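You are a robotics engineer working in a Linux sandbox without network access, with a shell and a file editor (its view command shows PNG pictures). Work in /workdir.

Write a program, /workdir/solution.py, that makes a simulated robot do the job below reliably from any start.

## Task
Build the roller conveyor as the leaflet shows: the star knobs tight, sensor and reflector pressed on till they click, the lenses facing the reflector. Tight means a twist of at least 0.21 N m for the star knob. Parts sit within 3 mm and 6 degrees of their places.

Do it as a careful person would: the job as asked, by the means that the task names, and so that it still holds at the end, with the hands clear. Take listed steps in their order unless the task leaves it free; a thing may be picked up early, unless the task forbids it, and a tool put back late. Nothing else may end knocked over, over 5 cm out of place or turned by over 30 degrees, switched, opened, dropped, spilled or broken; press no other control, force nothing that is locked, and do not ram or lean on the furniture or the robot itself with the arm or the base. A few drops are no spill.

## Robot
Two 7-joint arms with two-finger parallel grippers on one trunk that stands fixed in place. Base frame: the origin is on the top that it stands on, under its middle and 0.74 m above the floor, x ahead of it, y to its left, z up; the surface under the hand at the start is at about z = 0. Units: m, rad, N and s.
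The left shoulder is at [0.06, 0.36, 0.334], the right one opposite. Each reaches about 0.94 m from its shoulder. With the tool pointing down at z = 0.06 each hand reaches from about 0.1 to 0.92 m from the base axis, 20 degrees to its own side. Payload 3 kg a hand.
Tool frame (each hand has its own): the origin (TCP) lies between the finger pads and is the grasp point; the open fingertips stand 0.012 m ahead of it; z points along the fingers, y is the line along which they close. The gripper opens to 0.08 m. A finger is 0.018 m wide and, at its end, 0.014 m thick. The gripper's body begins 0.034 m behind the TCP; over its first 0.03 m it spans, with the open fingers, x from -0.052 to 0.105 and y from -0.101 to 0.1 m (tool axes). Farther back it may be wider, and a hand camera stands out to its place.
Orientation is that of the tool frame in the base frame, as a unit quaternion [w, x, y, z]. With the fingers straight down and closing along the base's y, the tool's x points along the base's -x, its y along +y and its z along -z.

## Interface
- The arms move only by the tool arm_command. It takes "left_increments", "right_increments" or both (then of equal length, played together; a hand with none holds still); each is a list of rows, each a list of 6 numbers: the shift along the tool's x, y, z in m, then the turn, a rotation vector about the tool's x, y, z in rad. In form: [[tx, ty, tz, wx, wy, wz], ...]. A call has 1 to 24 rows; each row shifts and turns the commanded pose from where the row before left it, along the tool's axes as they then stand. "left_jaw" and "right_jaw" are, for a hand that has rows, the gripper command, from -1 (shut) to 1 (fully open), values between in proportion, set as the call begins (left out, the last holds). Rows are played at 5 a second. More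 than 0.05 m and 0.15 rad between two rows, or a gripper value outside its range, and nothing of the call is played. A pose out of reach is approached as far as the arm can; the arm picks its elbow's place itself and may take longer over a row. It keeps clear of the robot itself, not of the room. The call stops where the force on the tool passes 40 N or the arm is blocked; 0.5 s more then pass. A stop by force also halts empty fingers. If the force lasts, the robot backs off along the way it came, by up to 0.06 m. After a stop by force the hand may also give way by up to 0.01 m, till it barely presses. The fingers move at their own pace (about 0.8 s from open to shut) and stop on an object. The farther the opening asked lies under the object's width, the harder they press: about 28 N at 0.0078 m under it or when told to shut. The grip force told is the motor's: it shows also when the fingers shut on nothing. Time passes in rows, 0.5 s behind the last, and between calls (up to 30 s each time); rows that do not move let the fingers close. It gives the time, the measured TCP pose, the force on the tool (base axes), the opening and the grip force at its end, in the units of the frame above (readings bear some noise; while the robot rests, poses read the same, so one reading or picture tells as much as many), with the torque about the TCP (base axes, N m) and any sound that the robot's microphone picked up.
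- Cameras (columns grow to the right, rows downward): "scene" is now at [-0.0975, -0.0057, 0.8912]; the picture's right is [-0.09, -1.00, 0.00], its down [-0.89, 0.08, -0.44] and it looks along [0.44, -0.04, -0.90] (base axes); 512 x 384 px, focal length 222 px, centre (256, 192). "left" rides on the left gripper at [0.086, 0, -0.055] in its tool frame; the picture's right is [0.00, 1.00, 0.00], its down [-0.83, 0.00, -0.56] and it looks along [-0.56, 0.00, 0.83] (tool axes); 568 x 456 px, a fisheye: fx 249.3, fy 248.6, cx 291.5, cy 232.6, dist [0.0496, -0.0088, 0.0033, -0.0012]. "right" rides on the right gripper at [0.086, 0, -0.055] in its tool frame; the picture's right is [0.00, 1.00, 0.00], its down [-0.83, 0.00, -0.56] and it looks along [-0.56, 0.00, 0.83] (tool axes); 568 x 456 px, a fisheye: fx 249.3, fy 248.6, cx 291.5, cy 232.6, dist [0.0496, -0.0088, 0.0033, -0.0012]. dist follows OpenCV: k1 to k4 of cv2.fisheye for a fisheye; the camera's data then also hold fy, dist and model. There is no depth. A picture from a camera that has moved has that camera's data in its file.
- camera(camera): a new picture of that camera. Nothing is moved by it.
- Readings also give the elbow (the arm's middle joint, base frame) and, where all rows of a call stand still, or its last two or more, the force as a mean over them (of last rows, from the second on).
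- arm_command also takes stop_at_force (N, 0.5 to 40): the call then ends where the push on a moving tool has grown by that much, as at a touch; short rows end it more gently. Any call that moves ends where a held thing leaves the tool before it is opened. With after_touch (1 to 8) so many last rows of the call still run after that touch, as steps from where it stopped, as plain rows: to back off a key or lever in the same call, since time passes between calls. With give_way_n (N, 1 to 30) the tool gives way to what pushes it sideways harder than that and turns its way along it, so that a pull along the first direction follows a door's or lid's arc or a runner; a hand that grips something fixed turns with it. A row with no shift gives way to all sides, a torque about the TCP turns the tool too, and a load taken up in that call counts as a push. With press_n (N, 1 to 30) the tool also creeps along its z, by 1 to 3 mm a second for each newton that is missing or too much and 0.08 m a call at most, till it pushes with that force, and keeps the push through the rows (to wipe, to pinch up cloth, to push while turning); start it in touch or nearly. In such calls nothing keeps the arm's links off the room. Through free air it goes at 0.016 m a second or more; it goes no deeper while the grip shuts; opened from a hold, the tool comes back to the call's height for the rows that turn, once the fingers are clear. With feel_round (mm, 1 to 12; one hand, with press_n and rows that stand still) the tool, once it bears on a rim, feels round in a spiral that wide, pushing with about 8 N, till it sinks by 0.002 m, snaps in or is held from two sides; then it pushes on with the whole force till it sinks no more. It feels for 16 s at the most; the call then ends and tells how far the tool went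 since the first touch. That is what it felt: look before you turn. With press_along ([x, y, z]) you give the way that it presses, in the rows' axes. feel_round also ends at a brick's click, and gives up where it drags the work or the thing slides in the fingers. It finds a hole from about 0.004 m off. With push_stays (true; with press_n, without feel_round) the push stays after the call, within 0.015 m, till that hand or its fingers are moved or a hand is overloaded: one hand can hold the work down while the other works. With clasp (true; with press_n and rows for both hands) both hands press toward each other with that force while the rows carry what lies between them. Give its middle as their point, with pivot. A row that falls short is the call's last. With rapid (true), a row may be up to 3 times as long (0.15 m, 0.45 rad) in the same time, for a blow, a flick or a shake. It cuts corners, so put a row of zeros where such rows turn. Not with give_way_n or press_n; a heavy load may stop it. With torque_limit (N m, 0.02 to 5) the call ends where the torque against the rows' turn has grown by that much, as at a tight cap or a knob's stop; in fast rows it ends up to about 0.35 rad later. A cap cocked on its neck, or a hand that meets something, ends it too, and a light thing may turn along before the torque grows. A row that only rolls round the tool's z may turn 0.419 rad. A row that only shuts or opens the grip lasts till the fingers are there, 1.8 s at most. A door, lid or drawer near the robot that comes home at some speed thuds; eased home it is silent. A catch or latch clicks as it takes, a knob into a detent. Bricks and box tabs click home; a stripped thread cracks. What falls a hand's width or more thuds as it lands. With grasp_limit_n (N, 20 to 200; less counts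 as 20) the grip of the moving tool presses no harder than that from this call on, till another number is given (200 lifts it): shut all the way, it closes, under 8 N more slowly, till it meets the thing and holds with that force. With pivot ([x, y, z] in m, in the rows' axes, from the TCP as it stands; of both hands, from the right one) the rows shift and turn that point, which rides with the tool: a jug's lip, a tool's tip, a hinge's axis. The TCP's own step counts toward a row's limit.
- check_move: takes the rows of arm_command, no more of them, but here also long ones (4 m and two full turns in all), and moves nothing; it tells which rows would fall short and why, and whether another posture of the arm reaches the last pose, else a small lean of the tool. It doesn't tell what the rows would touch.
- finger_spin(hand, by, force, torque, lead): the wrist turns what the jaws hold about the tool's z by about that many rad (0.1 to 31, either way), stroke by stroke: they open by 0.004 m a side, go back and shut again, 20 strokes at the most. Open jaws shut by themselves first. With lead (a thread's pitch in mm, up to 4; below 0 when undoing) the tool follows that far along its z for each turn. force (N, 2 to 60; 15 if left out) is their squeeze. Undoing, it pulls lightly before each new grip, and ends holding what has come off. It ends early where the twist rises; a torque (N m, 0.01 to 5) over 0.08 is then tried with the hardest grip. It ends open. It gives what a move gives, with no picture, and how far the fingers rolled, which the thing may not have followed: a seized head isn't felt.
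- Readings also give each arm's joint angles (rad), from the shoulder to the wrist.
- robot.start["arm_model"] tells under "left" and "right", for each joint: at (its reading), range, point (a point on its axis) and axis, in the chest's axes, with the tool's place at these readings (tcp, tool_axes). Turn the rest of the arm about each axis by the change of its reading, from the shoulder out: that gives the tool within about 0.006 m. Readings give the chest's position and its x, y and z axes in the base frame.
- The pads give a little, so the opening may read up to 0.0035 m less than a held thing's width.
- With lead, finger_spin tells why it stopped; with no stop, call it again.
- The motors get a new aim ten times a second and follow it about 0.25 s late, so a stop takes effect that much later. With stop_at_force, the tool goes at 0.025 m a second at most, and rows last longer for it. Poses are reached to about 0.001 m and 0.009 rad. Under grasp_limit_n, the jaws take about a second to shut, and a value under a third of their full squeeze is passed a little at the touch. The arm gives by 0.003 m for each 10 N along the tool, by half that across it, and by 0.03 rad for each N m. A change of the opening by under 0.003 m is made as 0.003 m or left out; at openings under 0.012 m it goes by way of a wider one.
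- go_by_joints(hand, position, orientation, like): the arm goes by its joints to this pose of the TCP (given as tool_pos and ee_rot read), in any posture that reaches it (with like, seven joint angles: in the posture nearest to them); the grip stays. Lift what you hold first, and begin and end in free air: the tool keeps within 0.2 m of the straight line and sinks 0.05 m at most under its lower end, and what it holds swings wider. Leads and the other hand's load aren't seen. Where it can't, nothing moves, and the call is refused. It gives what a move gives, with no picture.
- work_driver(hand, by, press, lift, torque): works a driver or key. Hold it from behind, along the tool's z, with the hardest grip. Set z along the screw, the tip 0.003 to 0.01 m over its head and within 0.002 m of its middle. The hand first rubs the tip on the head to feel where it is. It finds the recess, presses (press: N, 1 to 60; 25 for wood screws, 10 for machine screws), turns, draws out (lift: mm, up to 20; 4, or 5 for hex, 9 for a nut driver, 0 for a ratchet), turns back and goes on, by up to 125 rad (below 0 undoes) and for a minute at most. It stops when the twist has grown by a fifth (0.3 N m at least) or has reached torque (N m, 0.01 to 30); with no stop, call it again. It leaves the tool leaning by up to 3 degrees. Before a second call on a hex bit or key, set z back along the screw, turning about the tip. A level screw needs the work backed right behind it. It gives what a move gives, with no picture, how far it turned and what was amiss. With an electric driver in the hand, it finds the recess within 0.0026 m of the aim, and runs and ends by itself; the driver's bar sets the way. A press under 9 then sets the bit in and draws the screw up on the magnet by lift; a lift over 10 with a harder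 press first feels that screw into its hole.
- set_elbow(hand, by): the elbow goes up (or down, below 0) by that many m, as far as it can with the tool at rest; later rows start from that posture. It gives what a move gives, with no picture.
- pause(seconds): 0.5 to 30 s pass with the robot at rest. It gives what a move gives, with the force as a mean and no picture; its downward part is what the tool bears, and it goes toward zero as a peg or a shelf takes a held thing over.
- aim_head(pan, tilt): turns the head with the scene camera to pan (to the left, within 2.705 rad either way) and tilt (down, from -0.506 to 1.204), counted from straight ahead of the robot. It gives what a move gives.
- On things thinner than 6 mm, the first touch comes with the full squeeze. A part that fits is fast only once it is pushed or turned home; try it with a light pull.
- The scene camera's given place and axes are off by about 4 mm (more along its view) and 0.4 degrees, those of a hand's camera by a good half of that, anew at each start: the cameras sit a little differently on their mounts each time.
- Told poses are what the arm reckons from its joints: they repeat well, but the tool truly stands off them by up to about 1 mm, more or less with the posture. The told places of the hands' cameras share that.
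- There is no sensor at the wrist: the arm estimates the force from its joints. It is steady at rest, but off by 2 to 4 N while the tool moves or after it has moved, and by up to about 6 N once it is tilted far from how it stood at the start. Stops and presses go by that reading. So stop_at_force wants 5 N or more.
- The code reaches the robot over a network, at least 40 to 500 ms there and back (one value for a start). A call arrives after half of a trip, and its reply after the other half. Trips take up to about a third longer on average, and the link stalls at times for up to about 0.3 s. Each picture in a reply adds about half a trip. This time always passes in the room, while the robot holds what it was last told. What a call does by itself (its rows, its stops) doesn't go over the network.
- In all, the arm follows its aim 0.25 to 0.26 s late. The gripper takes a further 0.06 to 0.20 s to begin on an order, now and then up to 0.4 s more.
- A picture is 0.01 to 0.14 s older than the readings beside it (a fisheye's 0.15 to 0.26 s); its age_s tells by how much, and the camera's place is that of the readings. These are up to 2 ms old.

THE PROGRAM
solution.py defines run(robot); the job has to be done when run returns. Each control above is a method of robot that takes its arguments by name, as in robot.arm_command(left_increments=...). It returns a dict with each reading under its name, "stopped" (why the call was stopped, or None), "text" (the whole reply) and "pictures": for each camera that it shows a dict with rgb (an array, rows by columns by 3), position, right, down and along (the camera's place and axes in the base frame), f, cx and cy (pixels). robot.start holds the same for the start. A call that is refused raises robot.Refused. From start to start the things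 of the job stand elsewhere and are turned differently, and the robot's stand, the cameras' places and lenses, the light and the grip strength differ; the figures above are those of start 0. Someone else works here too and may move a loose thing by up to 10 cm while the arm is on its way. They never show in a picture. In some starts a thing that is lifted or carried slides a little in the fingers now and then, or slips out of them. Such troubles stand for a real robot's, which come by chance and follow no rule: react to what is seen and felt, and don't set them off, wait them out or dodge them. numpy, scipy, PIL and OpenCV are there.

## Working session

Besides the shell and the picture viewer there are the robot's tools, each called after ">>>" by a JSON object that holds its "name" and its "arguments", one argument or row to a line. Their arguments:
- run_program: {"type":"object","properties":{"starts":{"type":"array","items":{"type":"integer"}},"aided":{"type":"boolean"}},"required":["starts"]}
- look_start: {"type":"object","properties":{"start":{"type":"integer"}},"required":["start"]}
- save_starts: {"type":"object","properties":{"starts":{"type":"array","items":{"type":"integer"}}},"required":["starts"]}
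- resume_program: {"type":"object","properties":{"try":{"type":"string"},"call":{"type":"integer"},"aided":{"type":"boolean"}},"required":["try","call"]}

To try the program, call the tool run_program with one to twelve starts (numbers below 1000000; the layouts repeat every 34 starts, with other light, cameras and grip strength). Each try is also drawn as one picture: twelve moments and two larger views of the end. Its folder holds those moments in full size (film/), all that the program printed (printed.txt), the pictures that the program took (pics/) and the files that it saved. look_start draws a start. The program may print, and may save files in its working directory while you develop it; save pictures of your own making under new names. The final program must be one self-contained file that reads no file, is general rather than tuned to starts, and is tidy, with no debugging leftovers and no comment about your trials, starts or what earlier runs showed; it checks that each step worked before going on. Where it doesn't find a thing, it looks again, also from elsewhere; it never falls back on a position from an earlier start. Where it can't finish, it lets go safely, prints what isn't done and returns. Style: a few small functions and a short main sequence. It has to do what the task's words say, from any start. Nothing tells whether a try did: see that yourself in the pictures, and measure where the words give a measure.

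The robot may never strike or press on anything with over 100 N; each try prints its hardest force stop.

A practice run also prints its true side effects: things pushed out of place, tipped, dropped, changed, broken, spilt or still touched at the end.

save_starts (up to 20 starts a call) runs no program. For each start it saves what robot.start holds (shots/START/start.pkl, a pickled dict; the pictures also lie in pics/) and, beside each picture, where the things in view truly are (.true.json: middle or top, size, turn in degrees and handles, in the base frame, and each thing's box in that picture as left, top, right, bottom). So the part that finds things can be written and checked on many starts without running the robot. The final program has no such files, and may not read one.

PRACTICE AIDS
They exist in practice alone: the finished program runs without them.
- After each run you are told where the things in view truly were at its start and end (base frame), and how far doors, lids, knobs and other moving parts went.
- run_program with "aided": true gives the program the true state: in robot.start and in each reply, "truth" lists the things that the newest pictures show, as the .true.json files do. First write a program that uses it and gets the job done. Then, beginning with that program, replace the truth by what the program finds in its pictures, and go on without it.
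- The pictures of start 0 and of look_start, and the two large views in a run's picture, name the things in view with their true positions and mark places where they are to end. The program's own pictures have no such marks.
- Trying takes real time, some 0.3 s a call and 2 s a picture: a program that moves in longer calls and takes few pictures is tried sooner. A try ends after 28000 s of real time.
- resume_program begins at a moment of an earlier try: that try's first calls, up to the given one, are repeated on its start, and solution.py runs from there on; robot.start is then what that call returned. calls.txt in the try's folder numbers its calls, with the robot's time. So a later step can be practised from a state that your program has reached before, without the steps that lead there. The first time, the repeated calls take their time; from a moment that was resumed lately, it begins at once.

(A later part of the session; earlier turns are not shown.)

```bash
cd /workdir; cat dev/src/1_geom.py dev/src/2_parts.py
```

```text
"""Builds the roller conveyor of the leaflet: rollers, guides, star knobs, sensor, reflector, end stop.

Parts are found by colour and measured by fitting their edge models to the pictures. Grasps and arm
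postures are planned against a box model of the table top. Each part is checked in the hand before it
is put in, and in its place afterwards. Poses are 4 x 4 matrices; lengths are in m unless marked mm.
"""
from contextlib import suppress
from dataclasses import dataclass
from functools import cached_property, lru_cache, partial
from heapq import heappop, heappush
from itertools import islice, product

import cv2
import numpy as np
from numpy.linalg import inv, norm
from scipy.spatial.transform import Rotation

MM = 0.001
DEG = np.pi / 180
NOTHING = np.zeros((0, 4, 4))


class Trouble(Exception):
    """A step that did not work as planned."""


class NoWay(Trouble):
    """A move that was not begun, for want of a clear way."""


def ranked(options):
    """Yields options by their sums of costs, least first, as (sum, option).

    Each option comes with an iterator of its costs, none below 0, which is run only as far as needed.
    """
    queue = [(0.0, index, option, costs) for index, (option, costs) in enumerate(options)]
    while queue:
        total, index, option, costs = heappop(queue)
        cost = next(costs, None)
        if cost is None:
            yield total, option
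        elif cost < np.inf:
            heappush(queue, (total + cost, index, option, costs))


def least(ranking):
    return next((total for total, _ in ranking), np.inf)


# ---------------------------------------------------------------- poses and boxes

def pose(position=(0, 0, 0), turn=(0, 0, 0)):
    result = np.eye(4)
    result[:3, :3] = cv2.Rodrigues(np.array(turn, float))[0]
    result[:3, 3] = position
    return result


def shift(x=0.0, y=0.0, z=0.0):
    result = np.eye(4)
    result[:3, 3] = x, y, z
    return result


def turn(x=0.0, y=0.0, z=0.0):
    return pose(turn=(x, y, z))


def apply(transform, points):
    return np.asarray(points) @ transform[:3, :3].T + transform[:3, 3]


def difference(start, end):
    """The shift and the rotation vector that lead from one pose to another, in the first one's axes."""
    step = inv(start) @ end
    return np.concatenate([step[:3, 3], Rotation.from_matrix(step[:3, :3]).as_rotvec()])


def apart(first, second):
    return norm(first[:3, 3] - second[:3, 3])


def heading(of):
    return np.arctan2(of[1, 0], of[0, 0])


def raised(of, height):
    return shift(z=height) @ of


def at_height(of, z):
    return shift(z=z - of[2, 3]) @ of


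def upright(of, z):
    return shift(*of[:2, 3], z) @ turn(z=heading(of))


def pointing_down(x, y, z, yaw=0.0):
    return shift(x, y, z) @ turn(z=yaw) @ turn(y=np.pi)


def line(waypoints, step, angle):
    """Poses along straight legs through the waypoints, at most a step and an angle apart."""
    result = [waypoints[0]]
    for start, end in zip(waypoints, waypoints[1:]):
        way = difference(start, end)
        count = int(max(norm(way[:3]) / step, norm(way[3:]) / angle)) + 1
        result += [start @ pose(way[:3] * k / count, way[3:] * k / count) for k in range(1, count + 1)]
    return np.array(result)


def boxes(*spans):
    """Boxes given as (x0, x1, y0, y1, z0, z1) in mm, each as the matrix that maps the cube +-1 onto it."""
    limits = np.array(spans, float).reshape(-1, 3, 2) * MM
    return np.array([shift(*lim.mean(1)) @ np.diag([*abs(lim[:, 1] - lim[:, 0]) / 2, 1]) for lim in limits])


def unpack(solids):
    half = norm(solids[:, :3, :3], axis=1)
    return solids[:, :3, 3], solids[:, :3, :3] / half[:, None], half


def point_gaps(points, solids):
    """The distance of each point from the nearest box."""
    centre, axes, half = unpack(solids)
    local = points.reshape(-1, 3) @ axes - centre[:, None] @ axes
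    outside = np.maximum(abs(local) - half[:, None], 0)
    return np.sqrt(np.einsum('mni,mni->mn', outside, outside).min(0)).reshape(points.shape[:-1])


def gap(first, second, far=0.03):
    """The least gap between two sets of boxes by separating axes: below 0 where they overlap, `far` at most."""
    first = first.reshape(-1, 4, 4)
    (centre_a, axes_a, half_a), (centre_b, axes_b, half_b) = unpack(first), unpack(second)
    extent_a, extent_b = abs(first[:, :3, :3]).sum(2), abs(second[:, :3, :3]).sum(2)
    near = abs(centre_a[:, None] - centre_b) - extent_a[:, None] - extent_b < far
    i, j = np.nonzero(near.all(2))
    if not len(i):
        return far
    rows_a, rows_b = axes_a[i].transpose(0, 2, 1), axes_b[j].transpose(0, 2, 1)
    axes = np.concatenate([rows_a, rows_b, np.cross(rows_a[:, :, None], rows_b[:, None]).reshape(-1, 9, 3)], 1)
    axes /= np.maximum(norm(axes, axis=2, keepdims=True), 1e-9)
    spread = abs(axes @ first[i, :3, :3]).sum(2) + abs(axes @ second[j, :3, :3]).sum(2)
    gaps = abs(axes @ (centre_a[i] - centre_b[j])[..., None])[..., 0] - spread
    return min(far, np.where(spread > 1e-6, gaps, -np.inf).max(1).min())


def hidden(eye, points, solids):
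    """Tells for each point whether a box lies between it and the eye."""
    inward = inv(solids)
    start = inward[:, :3, :3] @ eye + inward[:, :3, 3]
    way = (points - eye) @ inward[:, :3, :3].transpose(0, 2, 1) + 1e-12
    low, high = (-1 - start[:, None]) / way, (1 - start[:, None]) / way
    enter, leave = np.minimum(low, high).max(2), np.maximum(low, high).min(2)
    return ((enter < leave) & (enter < 1) & (leave > 0)).any(0)


# ---------------------------------------------------------------- shapes of the parts (mm)

def prism(outline, low, high, step=3.0, smooth=False, rims=(True, True)):
    """Points on the edges of an upright prism, as rows: point, direction, both face normals, smoothness."""
    corners = np.c_[outline, np.zeros(len(outline))]
    sides = np.roll(corners, -1, 0) - corners
    up = np.array([0.0, 0.0, 1.0])
    normals = np.cross(sides, up) / norm(sides, axis=1)[:, None]
    rows = []

    def edge(start, way, first, second, soft):
        count = max(1, round(norm(way) / step))
        rows.extend([(start + way * (k + 0.5) / count) * MM, way / norm(way), first, second, [soft] * 3]
                    for k in range(count))

    for k, corner in enumerate(corners):
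        if high > low:
            edge(corner + low * up, (high - low) * up, normals[k - 1], normals[k], smooth)
        for z, face, wanted in ((low, -up, rims[0]), (high, up, rims[1])):
            if wanted:
                edge(corner + z * up, sides[k], normals[k] if high > low else up, face, False)
    return np.array(rows)


def rectangle(x0, x1, y0, y1):
    return [(x0, y0), (x1, y0), (x1, y1), (x0, y1)]


def circle(radius, x=0.0, y=0.0, count=32):
    angles = np.arange(count) * 2 * np.pi / count
    return np.c_[x + radius * np.cos(angles), y + radius * np.sin(angles)]


def star(grown=0.0):
    angles = np.arange(48) * np.pi / 24
    radius = grown + np.tile([15.6, 14.9, 13.0, 11.1, 10.3, 11.1, 13.0, 14.9], 6)
    return np.c_[radius * np.cos(angles), radius * np.sin(angles)]


def mark(outline, z, step=3.0):
    """The edges of a flat figure that faces up."""
    return prism(outline, z, z, step, rims=(False, True))


def rounded_block(x, y, z, radius, step):
    """The edges of a block with the half sides x, y and z, whose edges are rounded."""
    angles = (90 * np.arange(4)[:, None] + (10, 45, 80)).ravel() * DEG
    arcs, parts = np.c_[np.cos(angles), np.sin(angles)], []
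    for k in range(3):
        inner = np.roll([x, y, z], -k) - radius
        edges = prism(np.sign(arcs) * inner[:2] + radius * arcs, -inner[2], inner[2], step, True, (False, False))
        edges.reshape(4, 3, -1, 5, 3)[:, 1, :, 4] = 0
        parts.append(np.roll(edges, k, axis=2))
    return np.concatenate(parts)


def moved(transform, edges):
    result = edges.copy()
    result[:, :4] = edges[:, :4] @ transform[:3, :3].T
    result[:, 0] += transform[:3, 3]
    return result


def patch(colour, z, *outlines, weight=1.0, step=2.0):
    """A level area that shows a colour, or with a weight below 0 does not; an outline within another is a hole."""
    corners = np.concatenate(outlines, dtype=float)
    grid = np.mgrid[corners[:, 0].min() + 1:corners[:, 0].max():step,
                    corners[:, 1].min() + 1:corners[:, 1].max():step].reshape(2, -1).T
    within = [sum(cv2.pointPolygonTest(np.float32(outline), tuple(point), False) > 0 for outline in outlines) % 2 == 1
              for point in grid]
    return colour, weight, np.c_[grid[within], np.full(sum(within), z)] * MM


def oblong(colour, z, x, y, ground='table'):
    """The looks of a rectangle of one colour with the half sides x and y."""
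    rim = rectangle(-x - 9, x + 9, -y - 9, y + 9), rectangle(-x - 3, x + 3, -y - 3, y + 3)
    return [patch(colour, z, rectangle(1 - x, x - 1, 1 - y, y - 1)), patch(colour, z, *rim, weight=-0.5),
            patch(ground, z, *rim, weight=0.2)]


@dataclass(eq=False)
class Kind:
    """What is known about a sort of thing. Its origin is its middle; fingers close on it along its y."""
    name: str
    edges: np.ndarray
    solids: np.ndarray
    looks: list
    height: float  # of its origin over the table, where it is first looked for
    symmetry: int = 2  # how many times its outline repeats in a turn round z
    guesses: tuple = (0,)  # turns in degrees by which a first look may be mistaken
    fill: float = 1.0  # how much of its boxes' cross-section is solid
    width: float = 0.0  # between the fingers
    play: float = 0.006  # between it and each open finger
    offsets: tuple = (0,)  # where the fingers may take it, in mm from its middle toward the camera, best first
    heights: tuple = (0,)  # and in mm above its middle
    righting: float = 0  # for a fallen part: the turn in degrees round its y that brings it nearer to upright

    @property
    def half(self):
        return (abs(self.solids[:, :3, 3]) + abs(self.solids[:, :3, :3]).sum(2)).max(0)


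RAIL_TOP = 0.06
RAIL_MIDDLE = 76
NOTCHES = [170 - 48 * k for k in range(7)]
STUDS = (146, -94)
PEG, SLOT = -146, -178
ALONG_X = turn(y=np.pi / 2)


def frame_kind():
    """The frame, with its origin at the height of the rails' tops; y runs along them toward the drive."""
    cuts = [(y, 4.15) for y in NOTCHES] + [(SLOT, 7.35)]
    outline = [(64.8, -196.3), (86.3, -196.3), (86.3, 196.3), (64.8, 196.3)]
    outline += [p for y, w in cuts for p in ((64.8, y + w), (74.8, y + w), (74.8, y - w), (64.8, y - w))]
    rail = np.concatenate([
        mark(outline, 0, 5), prism(rectangle(64.8, 86.3, -196.3, 196.3), -38, 0, 12, rims=(True, False)),
        prism(rectangle(72, 80, PEG - 4, PEG + 4), 0, 11.2, 3, rims=(False, True)),
        *[prism(circle(3, RAIL_MIDDLE, y, 16), 16, 28, 3, True, (False, True)) for y in STUDS]])
    solids = np.concatenate([
        boxes((-102, -87, 146, 196, -34, -4), (-87, 87, 131, 161, -60, -38), (-87, 87, -161, -131, -60, -38)),
        *[boxes((s * 65, s * 87, -196.5, 196.5, -38, 0), (s * 72, s * 80, PEG - 4, PEG + 4, 0, 11),
                *[(s * 73, s * 79, y - 3, y + 3, 0, 28) for y in STUDS],
                *[(s * 87, s * 112, y - 15, y + 15, -60, -56) for y in (-146, 146)],
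                *[(s * 95, s * 105, y - 5, y + 5, -56, -51) for y in (-146, 146)]) for s in (-1, 1)]])
    looks = [patch('metal', 0, *[rectangle(s * 67, s * 85, -195, 195) for s in (-1, 1)], step=4),
             patch('metal', -38, *[rectangle(-60, 60, y - 13, y + 13) for y in (-146, 146)], weight=0.5, step=4),
             patch('metal', 0, rectangle(-100, 100, -210, 210), rectangle(-90, 90, -200, 200), weight=-0.5, step=4),
             patch('metal', -38, rectangle(-40, 40, -125, 125), weight=-0.3, step=6)]
    return Kind('frame', np.concatenate([rail, moved(np.diag([-1.0, 1, 1, 1]), rail)]), solids, looks, RAIL_TOP)


def leaflet_kind():
    """The leaning board of the leaflet, with its origin in the middle of its lower front edge."""
    lean, slope = turn(y=-60 * DEG), np.tan(30 * DEG)
    looks = [patch('table', -6, rectangle(-12, -3, -210, 210), weight=0.3, step=6)]
    for z in (5, 60, 120, 180):
        x = z * slope
        looks += [patch('paper', z, rectangle(x, x + 6, -208, 208), weight=0.15, step=6),
                  patch('paper', z, *[rectangle(x, x + 6, s * 192, s * 208) for s in (-1, 1)], weight=0.15, step=4),
                  patch('paper', z, *[rectangle(x, x + 6, s * 214, s * 230) for s in (-1, 1)], weight=-0.2, step=4)]
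    solids = np.concatenate([lean @ boxes((0, 302, -211, 211, -10, 0)), boxes((70, 195, -211, 211, 0, 100))])
    return Kind('leaflet', moved(lean, mark(rectangle(0, 300, -210, 210), 0, 8)), solids, looks, 0.006, 1)


def rack_kind(slots):
    y = 23 * slots - 5
    walls = [rectangle(66, 81, -y, y), rectangle(-81, -66, -y, y)]
    edges = np.concatenate([prism(wall, -5, 11, 5) for wall in walls] + [prism(rectangle(-81, 81, -y, y), -11, -5, 5)])
    looks = [patch('wood', 11, *walls, step=3), *oblong('wood', 11, 81, y)[1:],
             patch('table', 0, rectangle(-81, 81, -y, y), weight=-0.5, step=6)]
    solids = boxes((66, 81, -y, y, -11, 11), (-81, -66, -y, y, -11, 11), (-81, 81, -y, y, -11, -5))
    return Kind('rack', edges, solids, looks, 0.011)


def roller_kind(name, colour):
    end = np.concatenate([mark(circle(11.1, count=48), 62.7), mark(circle(3.15, count=16), 74),
                          prism(circle(3.95, count=16), 62.7, 73.2, 1.5, True, (True, False))])
    edges = np.concatenate([prism(circle(12.5), -61, 61, 4, True, (False, False)), end, moved(turn(x=np.pi), end)])
    solids = boxes(*[(-x, x, -y, y, -z, z) for x, y, z in ((61, 12.5, 7), (61, 7, 12.5), (61, 10.3, 10.3), (74, 3.3, 3.3))])
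    return Kind(name, moved(ALONG_X, edges), solids,
                oblong(colour, 6, 62, 10, 'ground'), 0.02, fill=0.85, width=0.025, play=0.003,
                offsets=(0, 15, -15, 30, -30), heights=(4, 7))


def block_kind(name, colour, x, y, z, radius, *marks, **details):
    step = max(x / 30, 2)
    body = rounded_block(x, y, z, radius, step) if radius else prism(rectangle(-x, x, -y, y), -z, z, step)
    return Kind(name, np.concatenate([body, *marks]), boxes((-x, x, -y, y, -z, z)), oblong(colour, z, x, y), z * MM,
                fill=0.9, width=2 * y * MM, **details)


def fallen_kind(part, colour, lean, righting, width, symmetry=1, **details):
    """A part as it may lie after a fall; lean gives its turns in degrees round z, then x, then y."""
    lean = turn(y=lean[2] * DEG) @ turn(x=lean[1] * DEG) @ turn(z=lean[0] * DEG)
    points = apply(lean, part.edges[:, 0])
    lean = shift(*-(points.min(0) + points.max(0)) / 2) @ lean
    x, y, z = np.ptp(points, axis=0) / 2 / MM
    looks = oblong(colour, max(z - 18, 0), part.fill * x, part.fill * y)
    return Kind(part.name, moved(lean, part.edges), lean @ part.solids, looks, z * MM, symmetry, fill=part.fill,
                width=width * MM, righting=righting, **details)


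FRAME, LEAFLET, RACKS = frame_kind(), leaflet_kind(), [rack_kind(4), rack_kind(3)]
DRIVE_ROLLER, STEEL_ROLLER = roller_kind('drive roller', 'black'), roller_kind('steel roller', 'steel')
GUIDE = block_kind('side guide', 'yellow', 152, 10, 8, 0, *[mark(circle(3.4, x, 0, 16), 8) for x in (-120, 120)],
                   play=0.0035, offsets=(15, 0, 30, -20, 50, 70, -45), heights=(10.5, 12.5, 14.5))
END_STOP = block_kind('end stop', 'red', 74, 7, 23, 1.6,
                      offsets=(0, 15, -15, 35, -35, 50, -50, 62, -62), heights=(14, 21))
SENSOR, REFLECTOR = (block_kind(name, colour, 9, 10, 18, radius, guesses=range(0, 180, 30), heights=(13, 18))
                     for name, colour, radius in (('light sensor', 'blue', 1.5), ('reflector', 'white', 1.1)))
KNOB = Kind('star knob',
            np.concatenate([prism(star(), 0, 11.5, 3, True), mark(circle(4.2, count=16), 11.5),
                            prism(circle(7.5, count=20), -11.5, 0, 3, True, (True, False))]),
            np.concatenate([*[turn(z=k * np.pi / 3) @ boxes((-15, 15, -3, 3, 0, 11.5)) for k in range(3)],
                            boxes((-9, 9, -9, 9, 0, 11.5), (-7.5, 7.5, -7.5, 7.5, -11.5, 0))]),
            [patch('black', 11.5, star(-1), circle(5), weight=0.6), patch('metal', 11.5, star(-1), weight=0.4),
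             patch('black', 11.5, circle(3.5), weight=-0.2), patch('black', 11.5, circle(24), star(3), weight=-0.5),
             patch('wood', 11.5, circle(24), star(3), weight=-0.5), patch('table', 11.5, circle(24), star(3), weight=0.3)],
            0.0115, 6, (0, 20, 40), 0.8, 0.028, 0.004, heights=(10, 14, 17, 19.5))
ANY_WAY = range(0, 360, 30)
FALLEN = {
    KNOB: [fallen_kind(KNOB, 'black', (30, 0, -61), 61, 30, guesses=ANY_WAY, offsets=(9,), heights=(3, 6)),
           fallen_kind(KNOB, 'black', (0, 0, -52), 52, 28, guesses=ANY_WAY, offsets=(9,), heights=(3, 6)),
           fallen_kind(KNOB, 'black', (30, 0, -90), 90, 30, guesses=ANY_WAY, offsets=(18, 6), heights=(5, 8)),
           fallen_kind(KNOB, 'black', (0, 0, 180), 75, 28, 6, guesses=KNOB.guesses, offsets=(1,), heights=(5.5, 7.5))],
    END_STOP: [fallen_kind(END_STOP, 'red', (0, 90, 0), 90, 46, 2, offsets=(15, 0, 40, 60, -30), heights=(10, 12)),
               fallen_kind(END_STOP, 'red', (0, 0, 90), -90, 14, 2, offsets=(-12,), heights=(55,))],
    **{part: [fallen_kind(part, colour, (twist, 0, -90), 90, width, guesses=range(0, 180, 30), offsets=(13, 0), heights=(8, 11))
              for twist, width in ((0, 20), (90, 18))] for part, colour in ((SENSOR, 'blue'), (REFLECTOR, 'pale'))}}
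HEADLONG = {part: fallen_kind(part, 'blue', (0, 0, 180), -90, 20, 2, offsets=(-4.5,), heights=(16,))
            for part in (SENSOR, REFLECTOR)}
```

```bash
cd /workdir; cat dev/src/3_vision.py dev/src/5_cell.py
```

```text
# ---------------------------------------------------------------- pictures

# Shades as (log red/green, log blue/green, log green) less those of the table top, and the colours they count for.
SHADES = {'table': (0, 0, 0), 'grey': (0.22, -0.05, -0.05), 'black': (0.22, -0.05, -0.9), 'white': (0.25, -0.06, 0.55),
          'wood': (0.42, -0.31, -0.3), 'yellow': (0.36, -1.0, 0.4), 'red': (0.95, -0.15, -0.3),
          'blue': (-0.05, 0.42, -0.2)}
BLENDS = {'metal': ('grey', 'white', 'black'), 'steel': ('grey', 'white'), 'paper': ('grey', 'white'),
          'ground': ('table', 'wood'), 'lens': ('red', 'wood', 'yellow'), 'pale': ('white', 'grey', 'red', 'wood')}


class View:
    """A picture, the pose of its camera, and boxes round the hand that carried the camera."""

    def __init__(self, picture, camera, hand=NOTHING):
        self.lens, self.camera, self.hand = picture, camera, hand
        self.image = cv2.GaussianBlur(picture['rgb'].astype(np.float32), (0, 0), 0.6)

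    @cached_property
    def shares(self):
        """For each shade, how likely each pixel is to be of it."""
        logs = np.log(cv2.GaussianBlur(self.image, (0, 0), 0.7) + 8)
        shades = np.dstack([logs[..., 0] - logs[..., 1], logs[..., 2] - logs[..., 1], logs[..., 1]])
        plain = shades[(abs(shades[..., 1]) < 0.15) & (shades[..., 2] > 3.6)]
        shades -= np.median(plain[plain[:, 0] < np.percentile(plain[:, 0], 8) + 0.09], axis=0)
        odds = np.array([np.exp(-norm((shades - np.float32(shade)) * np.float32([1, 1, 0.22]), axis=2) / 0.03)
                         for shade in SHADES.values()]) + 1e-30
        return dict(zip(SHADES, odds / odds.sum(0)))

    def colour(self, name, points):
        """How far rows of points in the room show a colour."""
        image = sum(self.shares[shade] for shade in BLENDS.get(name, [name]))
        return self.sample(self.pixels(apply(inv(self.camera), points)), image)

    def sharpness(self, points, blockers):
        """How well the camera sees each point: 0 where it is hidden or out of the picture."""
        eye = self.camera[:3, 3]
        seen = self.inside(self.pixels(apply(inv(self.camera), points)))
        seen[seen] = ~hidden(eye, points[seen], np.concatenate([blockers, self.hand]))
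        return seen * abs(eye[2] - points[:, 2]) / norm(eye - points, axis=1) ** 3

    def pixels(self, points):
        """Where points given in the camera's axes appear."""
        lens, radius = self.lens, np.hypot(points[..., 0], points[..., 1]) + 1e-12
        angle = np.arctan2(radius, points[..., 2])
        if 'dist' in lens:
            angle = np.minimum(angle, 1.5)
            bent = angle * np.polyval([*lens['dist'][::-1], 1], angle ** 2)
        else:
            bent = np.tan(np.minimum(angle, 1.5))
        scale = np.array([lens['f'], lens.get('fy', lens['f'])])
        return points[..., :2] * (bent / radius)[..., None] * scale + (lens['cx'], lens['cy'])

    def inside(self, pixels):
        height, width = self.image.shape[:2]
        within = (pixels > 4).all(-1) & (pixels < (width - 5, height - 5)).all(-1)
        return within & (norm(pixels - (self.lens['cx'], self.lens['cy']), axis=-1) < 280)

    def sample(self, pixels, image=None):
        pixels = pixels.astype(np.float32)
        return cv2.remap(self.image if image is None else image, pixels[..., 0], pixels[..., 1], cv2.INTER_LINEAR)

    def visible(self, edges, place, blockers):
        """The edge points that the camera can see, for a model at a place in the camera's axes."""
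        eye = inv(place)[:3, 3]
        sight = eye - edges[:, 0]
        facing = np.einsum('nkj,nj->nk', edges[:, 2:4], sight) > 0
        keep = np.where(edges[:, 4, 0] > 0, facing[:, 0] != facing[:, 1], facing.any(1))
        edges = edges[keep & self.inside(self.pixels(apply(place, edges[:, 0])))]
        points = apply(self.camera @ place, edges[:, 0])
        sight = self.camera[:3, 3] - points
        points += 3 * MM * sight / norm(sight, axis=1)[:, None]
        return edges[~hidden(self.camera[:3, 3], points, np.concatenate([blockers, self.hand]))]

    def nearest_edges(self, edges, place, reach):
        """For each model point the picture's edge beside it: its pixel, its normal and how clear it is."""
        pixels = self.pixels(apply(place, edges[:, 0]))
        along = self.pixels(apply(place, edges[:, 0] + 1e-4 * edges[:, 1])) - pixels
        along /= norm(along, axis=1)[:, None] + 1e-12
        across = along[:, ::-1] * (1, -1)
        offsets = np.arange(-reach - 1, reach + 1.1, 0.5)
        profile = sum(self.sample((pixels + k * along)[:, None] + offsets[:, None] * across[:, None])
                      for k in (-1, 0, 1)) / 3
        slope = norm(profile[:, 2:] - profile[:, :-2], axis=2)
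        before, middle, after = slope[:, :-2], slope[:, 1:-1], slope[:, 2:]
        peaks = np.where((middle >= before) & (middle >= after), middle, 0)
        best = np.arange(len(pixels)), np.argmax(np.sqrt(peaks) * np.exp(-(offsets[2:-2] / reach) ** 2), 1)
        bend = np.minimum(before[best] - 2 * middle[best] + after[best], -1e-6)
        found = offsets[2:-2][best[1]] + np.clip(0.25 * (before[best] - after[best]) / bend, -0.3, 0.3)
        return pixels + found[:, None] * across, across, np.clip((peaks[best] - 2) / 7, 0, 1)


def told_camera(picture):
    axes = np.array([picture['right'], picture['down'], picture['along']]).T
    return pose(picture['position'], Rotation.from_matrix(axes).as_rotvec())


def match(views, kind, places, spread, blockers, reaches):
    """Finds the parameters for which the model's edges fall on those of the pictures.

    places(parameters) gives the model's pose in each camera's axes, spread how far each parameter may be
    from 0. Returns the parameters and the share of visible edge points that lie on a clear edge.
    """
    spread, values, share = np.array(spread, float), np.zeros(len(spread)), 0.0
    core = kind.solids @ np.diag([1, kind.fill, kind.fill, 1])

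    def misses(scaled):
        return np.concatenate([((view.pixels(apply(place, points)) - targets) * normals).sum(1) for view, place,
                               (points, targets, normals, _) in zip(views, places(scaled * spread), found) if len(points)])

    for reach in reaches:
        found = []
        for view, place in zip(views, places(values * spread)):
            seen = view.visible(kind.edges, place, np.concatenate([blockers, view.camera @ place @ core]))
            found.append((seen[:, 0], *(view.nearest_edges(seen, place, reach) if len(seen) else ([], [], []))))
        clear = np.concatenate([entry[3] for entry in found])
        if len(clear) < 12:
            return values * spread, 0.0
        miss = misses(values)
        rates = np.array([(misses(values + 1e-3 * unit) - miss) / 1e-3 for unit in np.eye(len(values))]).T
        for scale in np.geomspace(reach / 2, max(reach / 6, 0.35), 4):
            weights = 2 * clear / (1 + (miss / scale) ** 2)
            step = -np.linalg.solve(rates.T @ (rates * weights[:, None]) + np.eye(len(values)),
                                    rates.T @ (weights * miss) + values)
            values, miss = values + step, miss + rates @ step
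        share = np.mean(clear * np.exp(-(miss / 0.9) ** 2))
    return values * spread, share


def fit(views, kind, starts, spread, blockers, reaches=(5, 4, 3, 2, 1.5)):
    """The best pose of a thing near some starting poses, the first preferred, and the share of edges that agree.

    spread is the doubt along and round the thing's own axes, in mm and degrees.
    """
    cameras, results = [inv(view.camera) for view in views], []
    for start in starts:
        values, share = match(views, kind, lambda v: [camera @ start @ pose(v[:3], v[3:]) for camera in cameras],
                              np.array(spread) * ([MM] * 3 + [DEG] * 3), blockers, reaches)
        results.append((start @ pose(values[:3], values[3:]), share))
    return max(results, key=lambda result: result[1] + 0.02 * (result is results[0]))


def beside(place, across=(0,)):
    """Starting poses for a fit, so that it does not take one edge of a part for the next."""
    return [place @ shift(x * MM, y * MM) for x, y in product((0, -2, 2), across)]


def sweep(views, kind, area, blockers, count, yaws=None, floor=0.0):
    """The poses in an area (x0, x1, y0, y1) at which the pictures, laid onto a level floor, best match a kind's looks."""
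    margin = max(norm(points[:, :2], axis=1).max() for *_, points in kind.looks)
    cell = max(2 * MM, margin / 45)
    rim = int(margin / cell) + 2
    grid = np.mgrid[area[0] - rim * cell:area[1] + rim * cell:cell, area[2] - rim * cell:area[3] + rim * cell:cell]
    layers = {}
    for colour, z in {(colour, points[0, 2]) for colour, _, points in kind.looks}:
        plane = np.dstack([*grid, np.full(grid.shape[1:], floor + kind.height + z)])
        rough = plane[::5, ::5]
        weights = [cv2.resize(view.sharpness(rough.reshape(-1, 3), blockers).reshape(rough.shape[:2]), None, fx=5, fy=5)
                   [:grid.shape[1], :grid.shape[2]] for view in views]
        shown = sum(weight * view.colour(colour, plane) for view, weight in zip(views, weights))
        layers[colour, z] = np.float32((shown + 0.003) / (sum(weights) + 0.01))
    if yaws is None:
        yaws = np.arange(0, 2 * np.pi / kind.symmetry, min(0.26, 7 * MM / margin))
    best, best_yaw = np.full(grid.shape[1:], -np.inf), np.zeros(grid.shape[1:])
    for yaw in yaws:
        score = 0
        for colour, weight, points in kind.looks:
            kernel = np.zeros((2 * rim + 1,) * 2, np.float32)
            np.add.at(kernel, tuple(np.round(apply(turn(z=yaw), points)[:, :2].T / cell).astype(int) + rim), 1)
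            score = score + cv2.filter2D(layers[colour, points[0, 2]], -1, kernel * weight / len(points))
        best_yaw[score > best] = yaw
        best = np.maximum(best, score)
    best[:rim] = best[-rim:] = best[:, :rim] = best[:, -rim:] = -1
    peaks = (best == cv2.dilate(best, np.ones((13, 13)))) & (best > 0)
    found = sorted(zip(*np.nonzero(peaks)), key=lambda at: -best[at])[:count]
    return [(shift(*grid[:, i, j], floor + kind.height) @ turn(z=best_yaw[i, j]), best[i, j]) for i, j in found]


# ---------------------------------------------------------------- the things on the table

TABLE_TOP = (0.06, 0.72, -0.6, 0.6)
VIEWPOINTS = [(0.38, 0.04), (0.44, -0.03), (0.35, 0.1)]
PERCHES = (0.015, 0.03, 0.045, 0.06, 0.075)
UNSEEN = boxes((100, 800, -600, 600, 0, 90), (600, 800, -400, 400, 0, 270))
STOCK = {DRIVE_ROLLER: 1, STEEL_ROLLER: 6, GUIDE: 2, KNOB: 4, SENSOR: 1, REFLECTOR: 1, END_STOP: 1}


@dataclass(eq=False)
class Thing:
    kind: Kind
    pose: np.ndarray
    fitted: bool = False
    perched: bool = False  # on or against other things, at any height and slant

    @property
    def solids(self):
        return self.pose @ self.kind.solids


class Cell:
    """The robot and what it knows of the things on the table."""

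    def __init__(self, robot):
        self.robot, self.state, self.things = robot, robot.start, []
        self.frame = self.leaflet = None
        self.pushed, self.heard = 0.0, ''
        self.arms = [Arm(self, 'left'), Arm(self, 'right')]

    def do(self, control, **arguments):
        try:
            self.state = getattr(self.robot, control)(**arguments)
        except self.robot.Refused as refusal:
            raise NoWay(f'{control} was refused: {refusal}') from refusal
        self.heard += str(self.state.get('heard', ''))
        return self.state

    def other(self, arm):
        return self.arms[arm is self.arms[0]]

    def make_way(self, arm):
        """Parks the other arm: only one of them is ever over the table."""
        if not self.other(arm).parked:
            self.other(arm).park()

    def use(self, arm):
        self.make_way(arm)
        arm.parked = False

    def loose(self, kind):
        return [thing for thing in self.things if thing.kind is kind and not thing.fitted]

    def fallen(self, kind):
        return [thing for thing in self.things if thing.kind.name == kind.name and thing.kind.righting]

    def solids(self, *without):
        return np.concatenate([ROBOT_BODY, *[thing.solids for thing in self.things if thing not in without]])

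    def obstacles(self, *without):
        return np.concatenate([KEEP_OUT, self.solids(*without), NOTHING if self.frame else UNSEEN])

    def large_obstacles(self):
        fixed = [self.frame.pose @ boxes((-87, 87, -197, 197, -60, 35))] if self.frame else [UNSEEN]
        return np.concatenate([KEEP_OUT, ROBOT_BODY, *fixed, self.leaflet.solids if self.leaflet else NOTHING])

    def lacking(self, kind):
        """How many things of a kind are not accounted for."""
        return STOCK.get(kind, 1) - sum(thing.kind is kind for thing in self.things) - len(self.fallen(kind))

    def resting(self, kind, place):
        """The pose of a thing that stands at a place in a rack or on the table."""
        foot = at_height(place, 0)[:3, 3]
        racked = any(thing.kind in RACKS and point_gaps(foot, thing.solids) < 5 * MM for thing in self.things)
        return upright(place, kind.half[2] + 0.007 * racked)

    def find(self, kinds, views, count, known=(), area=TABLE_TOP, yaws=None, floors=(0,)):
        """Up to so many things of these kinds that are not yet noted, the surest first.

        Poses at which such things were known to be count as surer than others. A floor over 0 is for perched things.
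        """
        screens = [thing.solids @ np.diag([1.06, 1.06, 1.06, 1]) for thing in self.things if thing.fitted or thing.kind is LEAFLET]
        taken = self.solids(*[thing for thing in self.things if thing.kind in RACKS and 'roller' in kinds[0].name])
        results, found = [], []
        for kind, floor in product(kinds, floors):
            starts = sweep(views, kind, area, np.concatenate([ROBOT_BODY, *screens]), 2 * count + 4, yaws, floor)
            doubt = 4 + 30 * kind.half[1]
            spread = (doubt, doubt, 8, 15, 15, 8) if floor else (doubt, doubt, 1, 0.3, 0.3, 5)
            reaches = (10, 8, 6) if kind.righting or floor else (doubt, 0.7 * doubt)
            for start, score in [(thing.pose, 1.2) for thing in known if thing.kind is kind and not floor] + starts:
                if score > (0.45 if floor else 0.7) and gap(start @ kind.solids, taken) > -9 * MM:
                    place, share = fit(views, kind, [start @ turn(z=guess * DEG) for guess in kind.guesses],
                                       spread, self.solids(), (*reaches, 4, 3, 2, 1.5))
                    results.append((score + 2 * share, share, Thing(kind, place, perched=floor > 0)))
        for _, share, thing in sorted(results, key=lambda result: -result[0]):
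            if share > 0.35 and len(found) < count and gap(thing.solids, taken) > -5 * MM:
                found.append(thing)
                taken = np.concatenate([taken, thing.solids])
        return found


def views_from(arm, poses):
    views = []
    for goal in poses:
        arm.travel([goal])
        views.append(arm.look())
    return views


def calibrate(arm, views, frame):
    """Finds how the hand's camera sits on its mount from views of the frame, and corrects the views."""
    cameras = [inv(view.camera) for view in views]
    spread = np.array([6, 6, 0.3, 0.1, 0.1, 1.5, 2.5, 2.5, 2.5, 0.3, 0.3, 0.3]) * np.tile(np.repeat([MM, DEG], 3), 2)
    values, share = match(views, FRAME, lambda v: [inv(pose(v[6:9], v[9:])) @ camera @ frame @ pose(v[:3], v[3:6])
                                                   for camera in cameras], spread, NOTHING, (8, 6, 4, 3, 2, 1.5, 1.5))
    if share < 0.5:
        raise Trouble(f'the {arm.name} camera does not see the frame clearly')
    correction = pose(values[6:9], values[9:])
    arm.mount = arm.mount @ correction
    for view in views:
        view.camera = view.camera @ correction
    return frame @ pose(values[:3], values[3:6])


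def find_leaflet(cell):
    arm = min(cell.arms, key=lambda arm: arm.parked)
    cell.use(arm)
    x, y = cell.frame.pose[:2, 3]
    for aside in (0, 0.15, -0.15):
        views = views_from(arm, [pointing_down(x + 0.09, y + aside, 0.37) @ turn(y=-0.25)])
        before, cell.things = cell.things, [thing for thing in cell.things if thing is not cell.leaflet]
        for found in cell.find([LEAFLET], views, 1, (), (x + 0.095, x + 0.3, y - 0.3, y + 0.3), np.arange(-40, 41, 2) * DEG):
            cell.leaflet = found
            cell.things.append(found)
            return
        cell.things = before
    raise Trouble('the leaflet is not to be seen')


def overview(arm, spot):
    """Pictures of an arm's side of the table and of its middle."""
    x, y = spot
    return views_from(arm, [pointing_down(x, y + arm.side * 0.32, 0.28) @ turn(y=0.4),
                            pointing_down(x + 0.04, y, 0.24) @ turn(y=0.4)])


def note_things(cell, views, stances):
    """Finds the leaflet, the racks and the parts that are not yet fitted, upright or in one of their other stances."""
    find_leaflet(cell)
    known = [thing for thing in cell.things if thing.pose[2, 3] < thing.kind.half[2] + 0.015 and not thing.perched]
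    cell.things = [thing for thing in cell.things if thing.fitted or thing is cell.leaflet]
    for kind in [*RACKS, *STOCK]:
        if cell.lacking(kind):
            cell.things += cell.find([kind, *stances.get(kind, [])], views, cell.lacking(kind), known)


def survey(cell):
    """Looks the table over with both hands' cameras, measures the frame and notes all that is there."""
    for arm in cell.arms:
        arm.move(at_height(arm.aim, 0.38), pointing_down(0.42, arm.side * 0.42, 0.38))
        arm.rest()
    wide, frames = [], []
    for arm in cell.arms[::-1]:
        cell.use(arm)
        wide += overview(arm, VIEWPOINTS[0])
        views = wide[-2:] + views_from(arm, [pointing_down(0.38, 0.05, 0.21, yaw * arm.side) for yaw in (-1.3, 0, 1.3)])
        if not frames:
            starts = [start @ turn(z=yaw) for start, _ in sweep(views, FRAME, TABLE_TOP, NOTHING, 2) for yaw in (0, np.pi)]
            frames.append(fit(views, FRAME, starts, (8, 8, 1, 0.3, 0.3, 2), NOTHING, (9, 7, 5, 4, 3))[0])
        frames.append(calibrate(arm, views, frames[-1]))
    cell.frame = Thing(FRAME, frames[1] @ pose(*np.split(difference(*frames[1:]) / 2, 2)), True)
    cell.things.append(cell.frame)
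    note_things(cell, wide, {})


def look_again(cell, attempt):
    """Looks for the loose things anew, each time from another place; returns the views."""
    views = []
    for arm in sorted(cell.arms, key=lambda arm: arm.parked):
        cell.use(arm)
        views += overview(arm, VIEWPOINTS[attempt % len(VIEWPOINTS)])
    note_things(cell, views, FALLEN)
    return views
```

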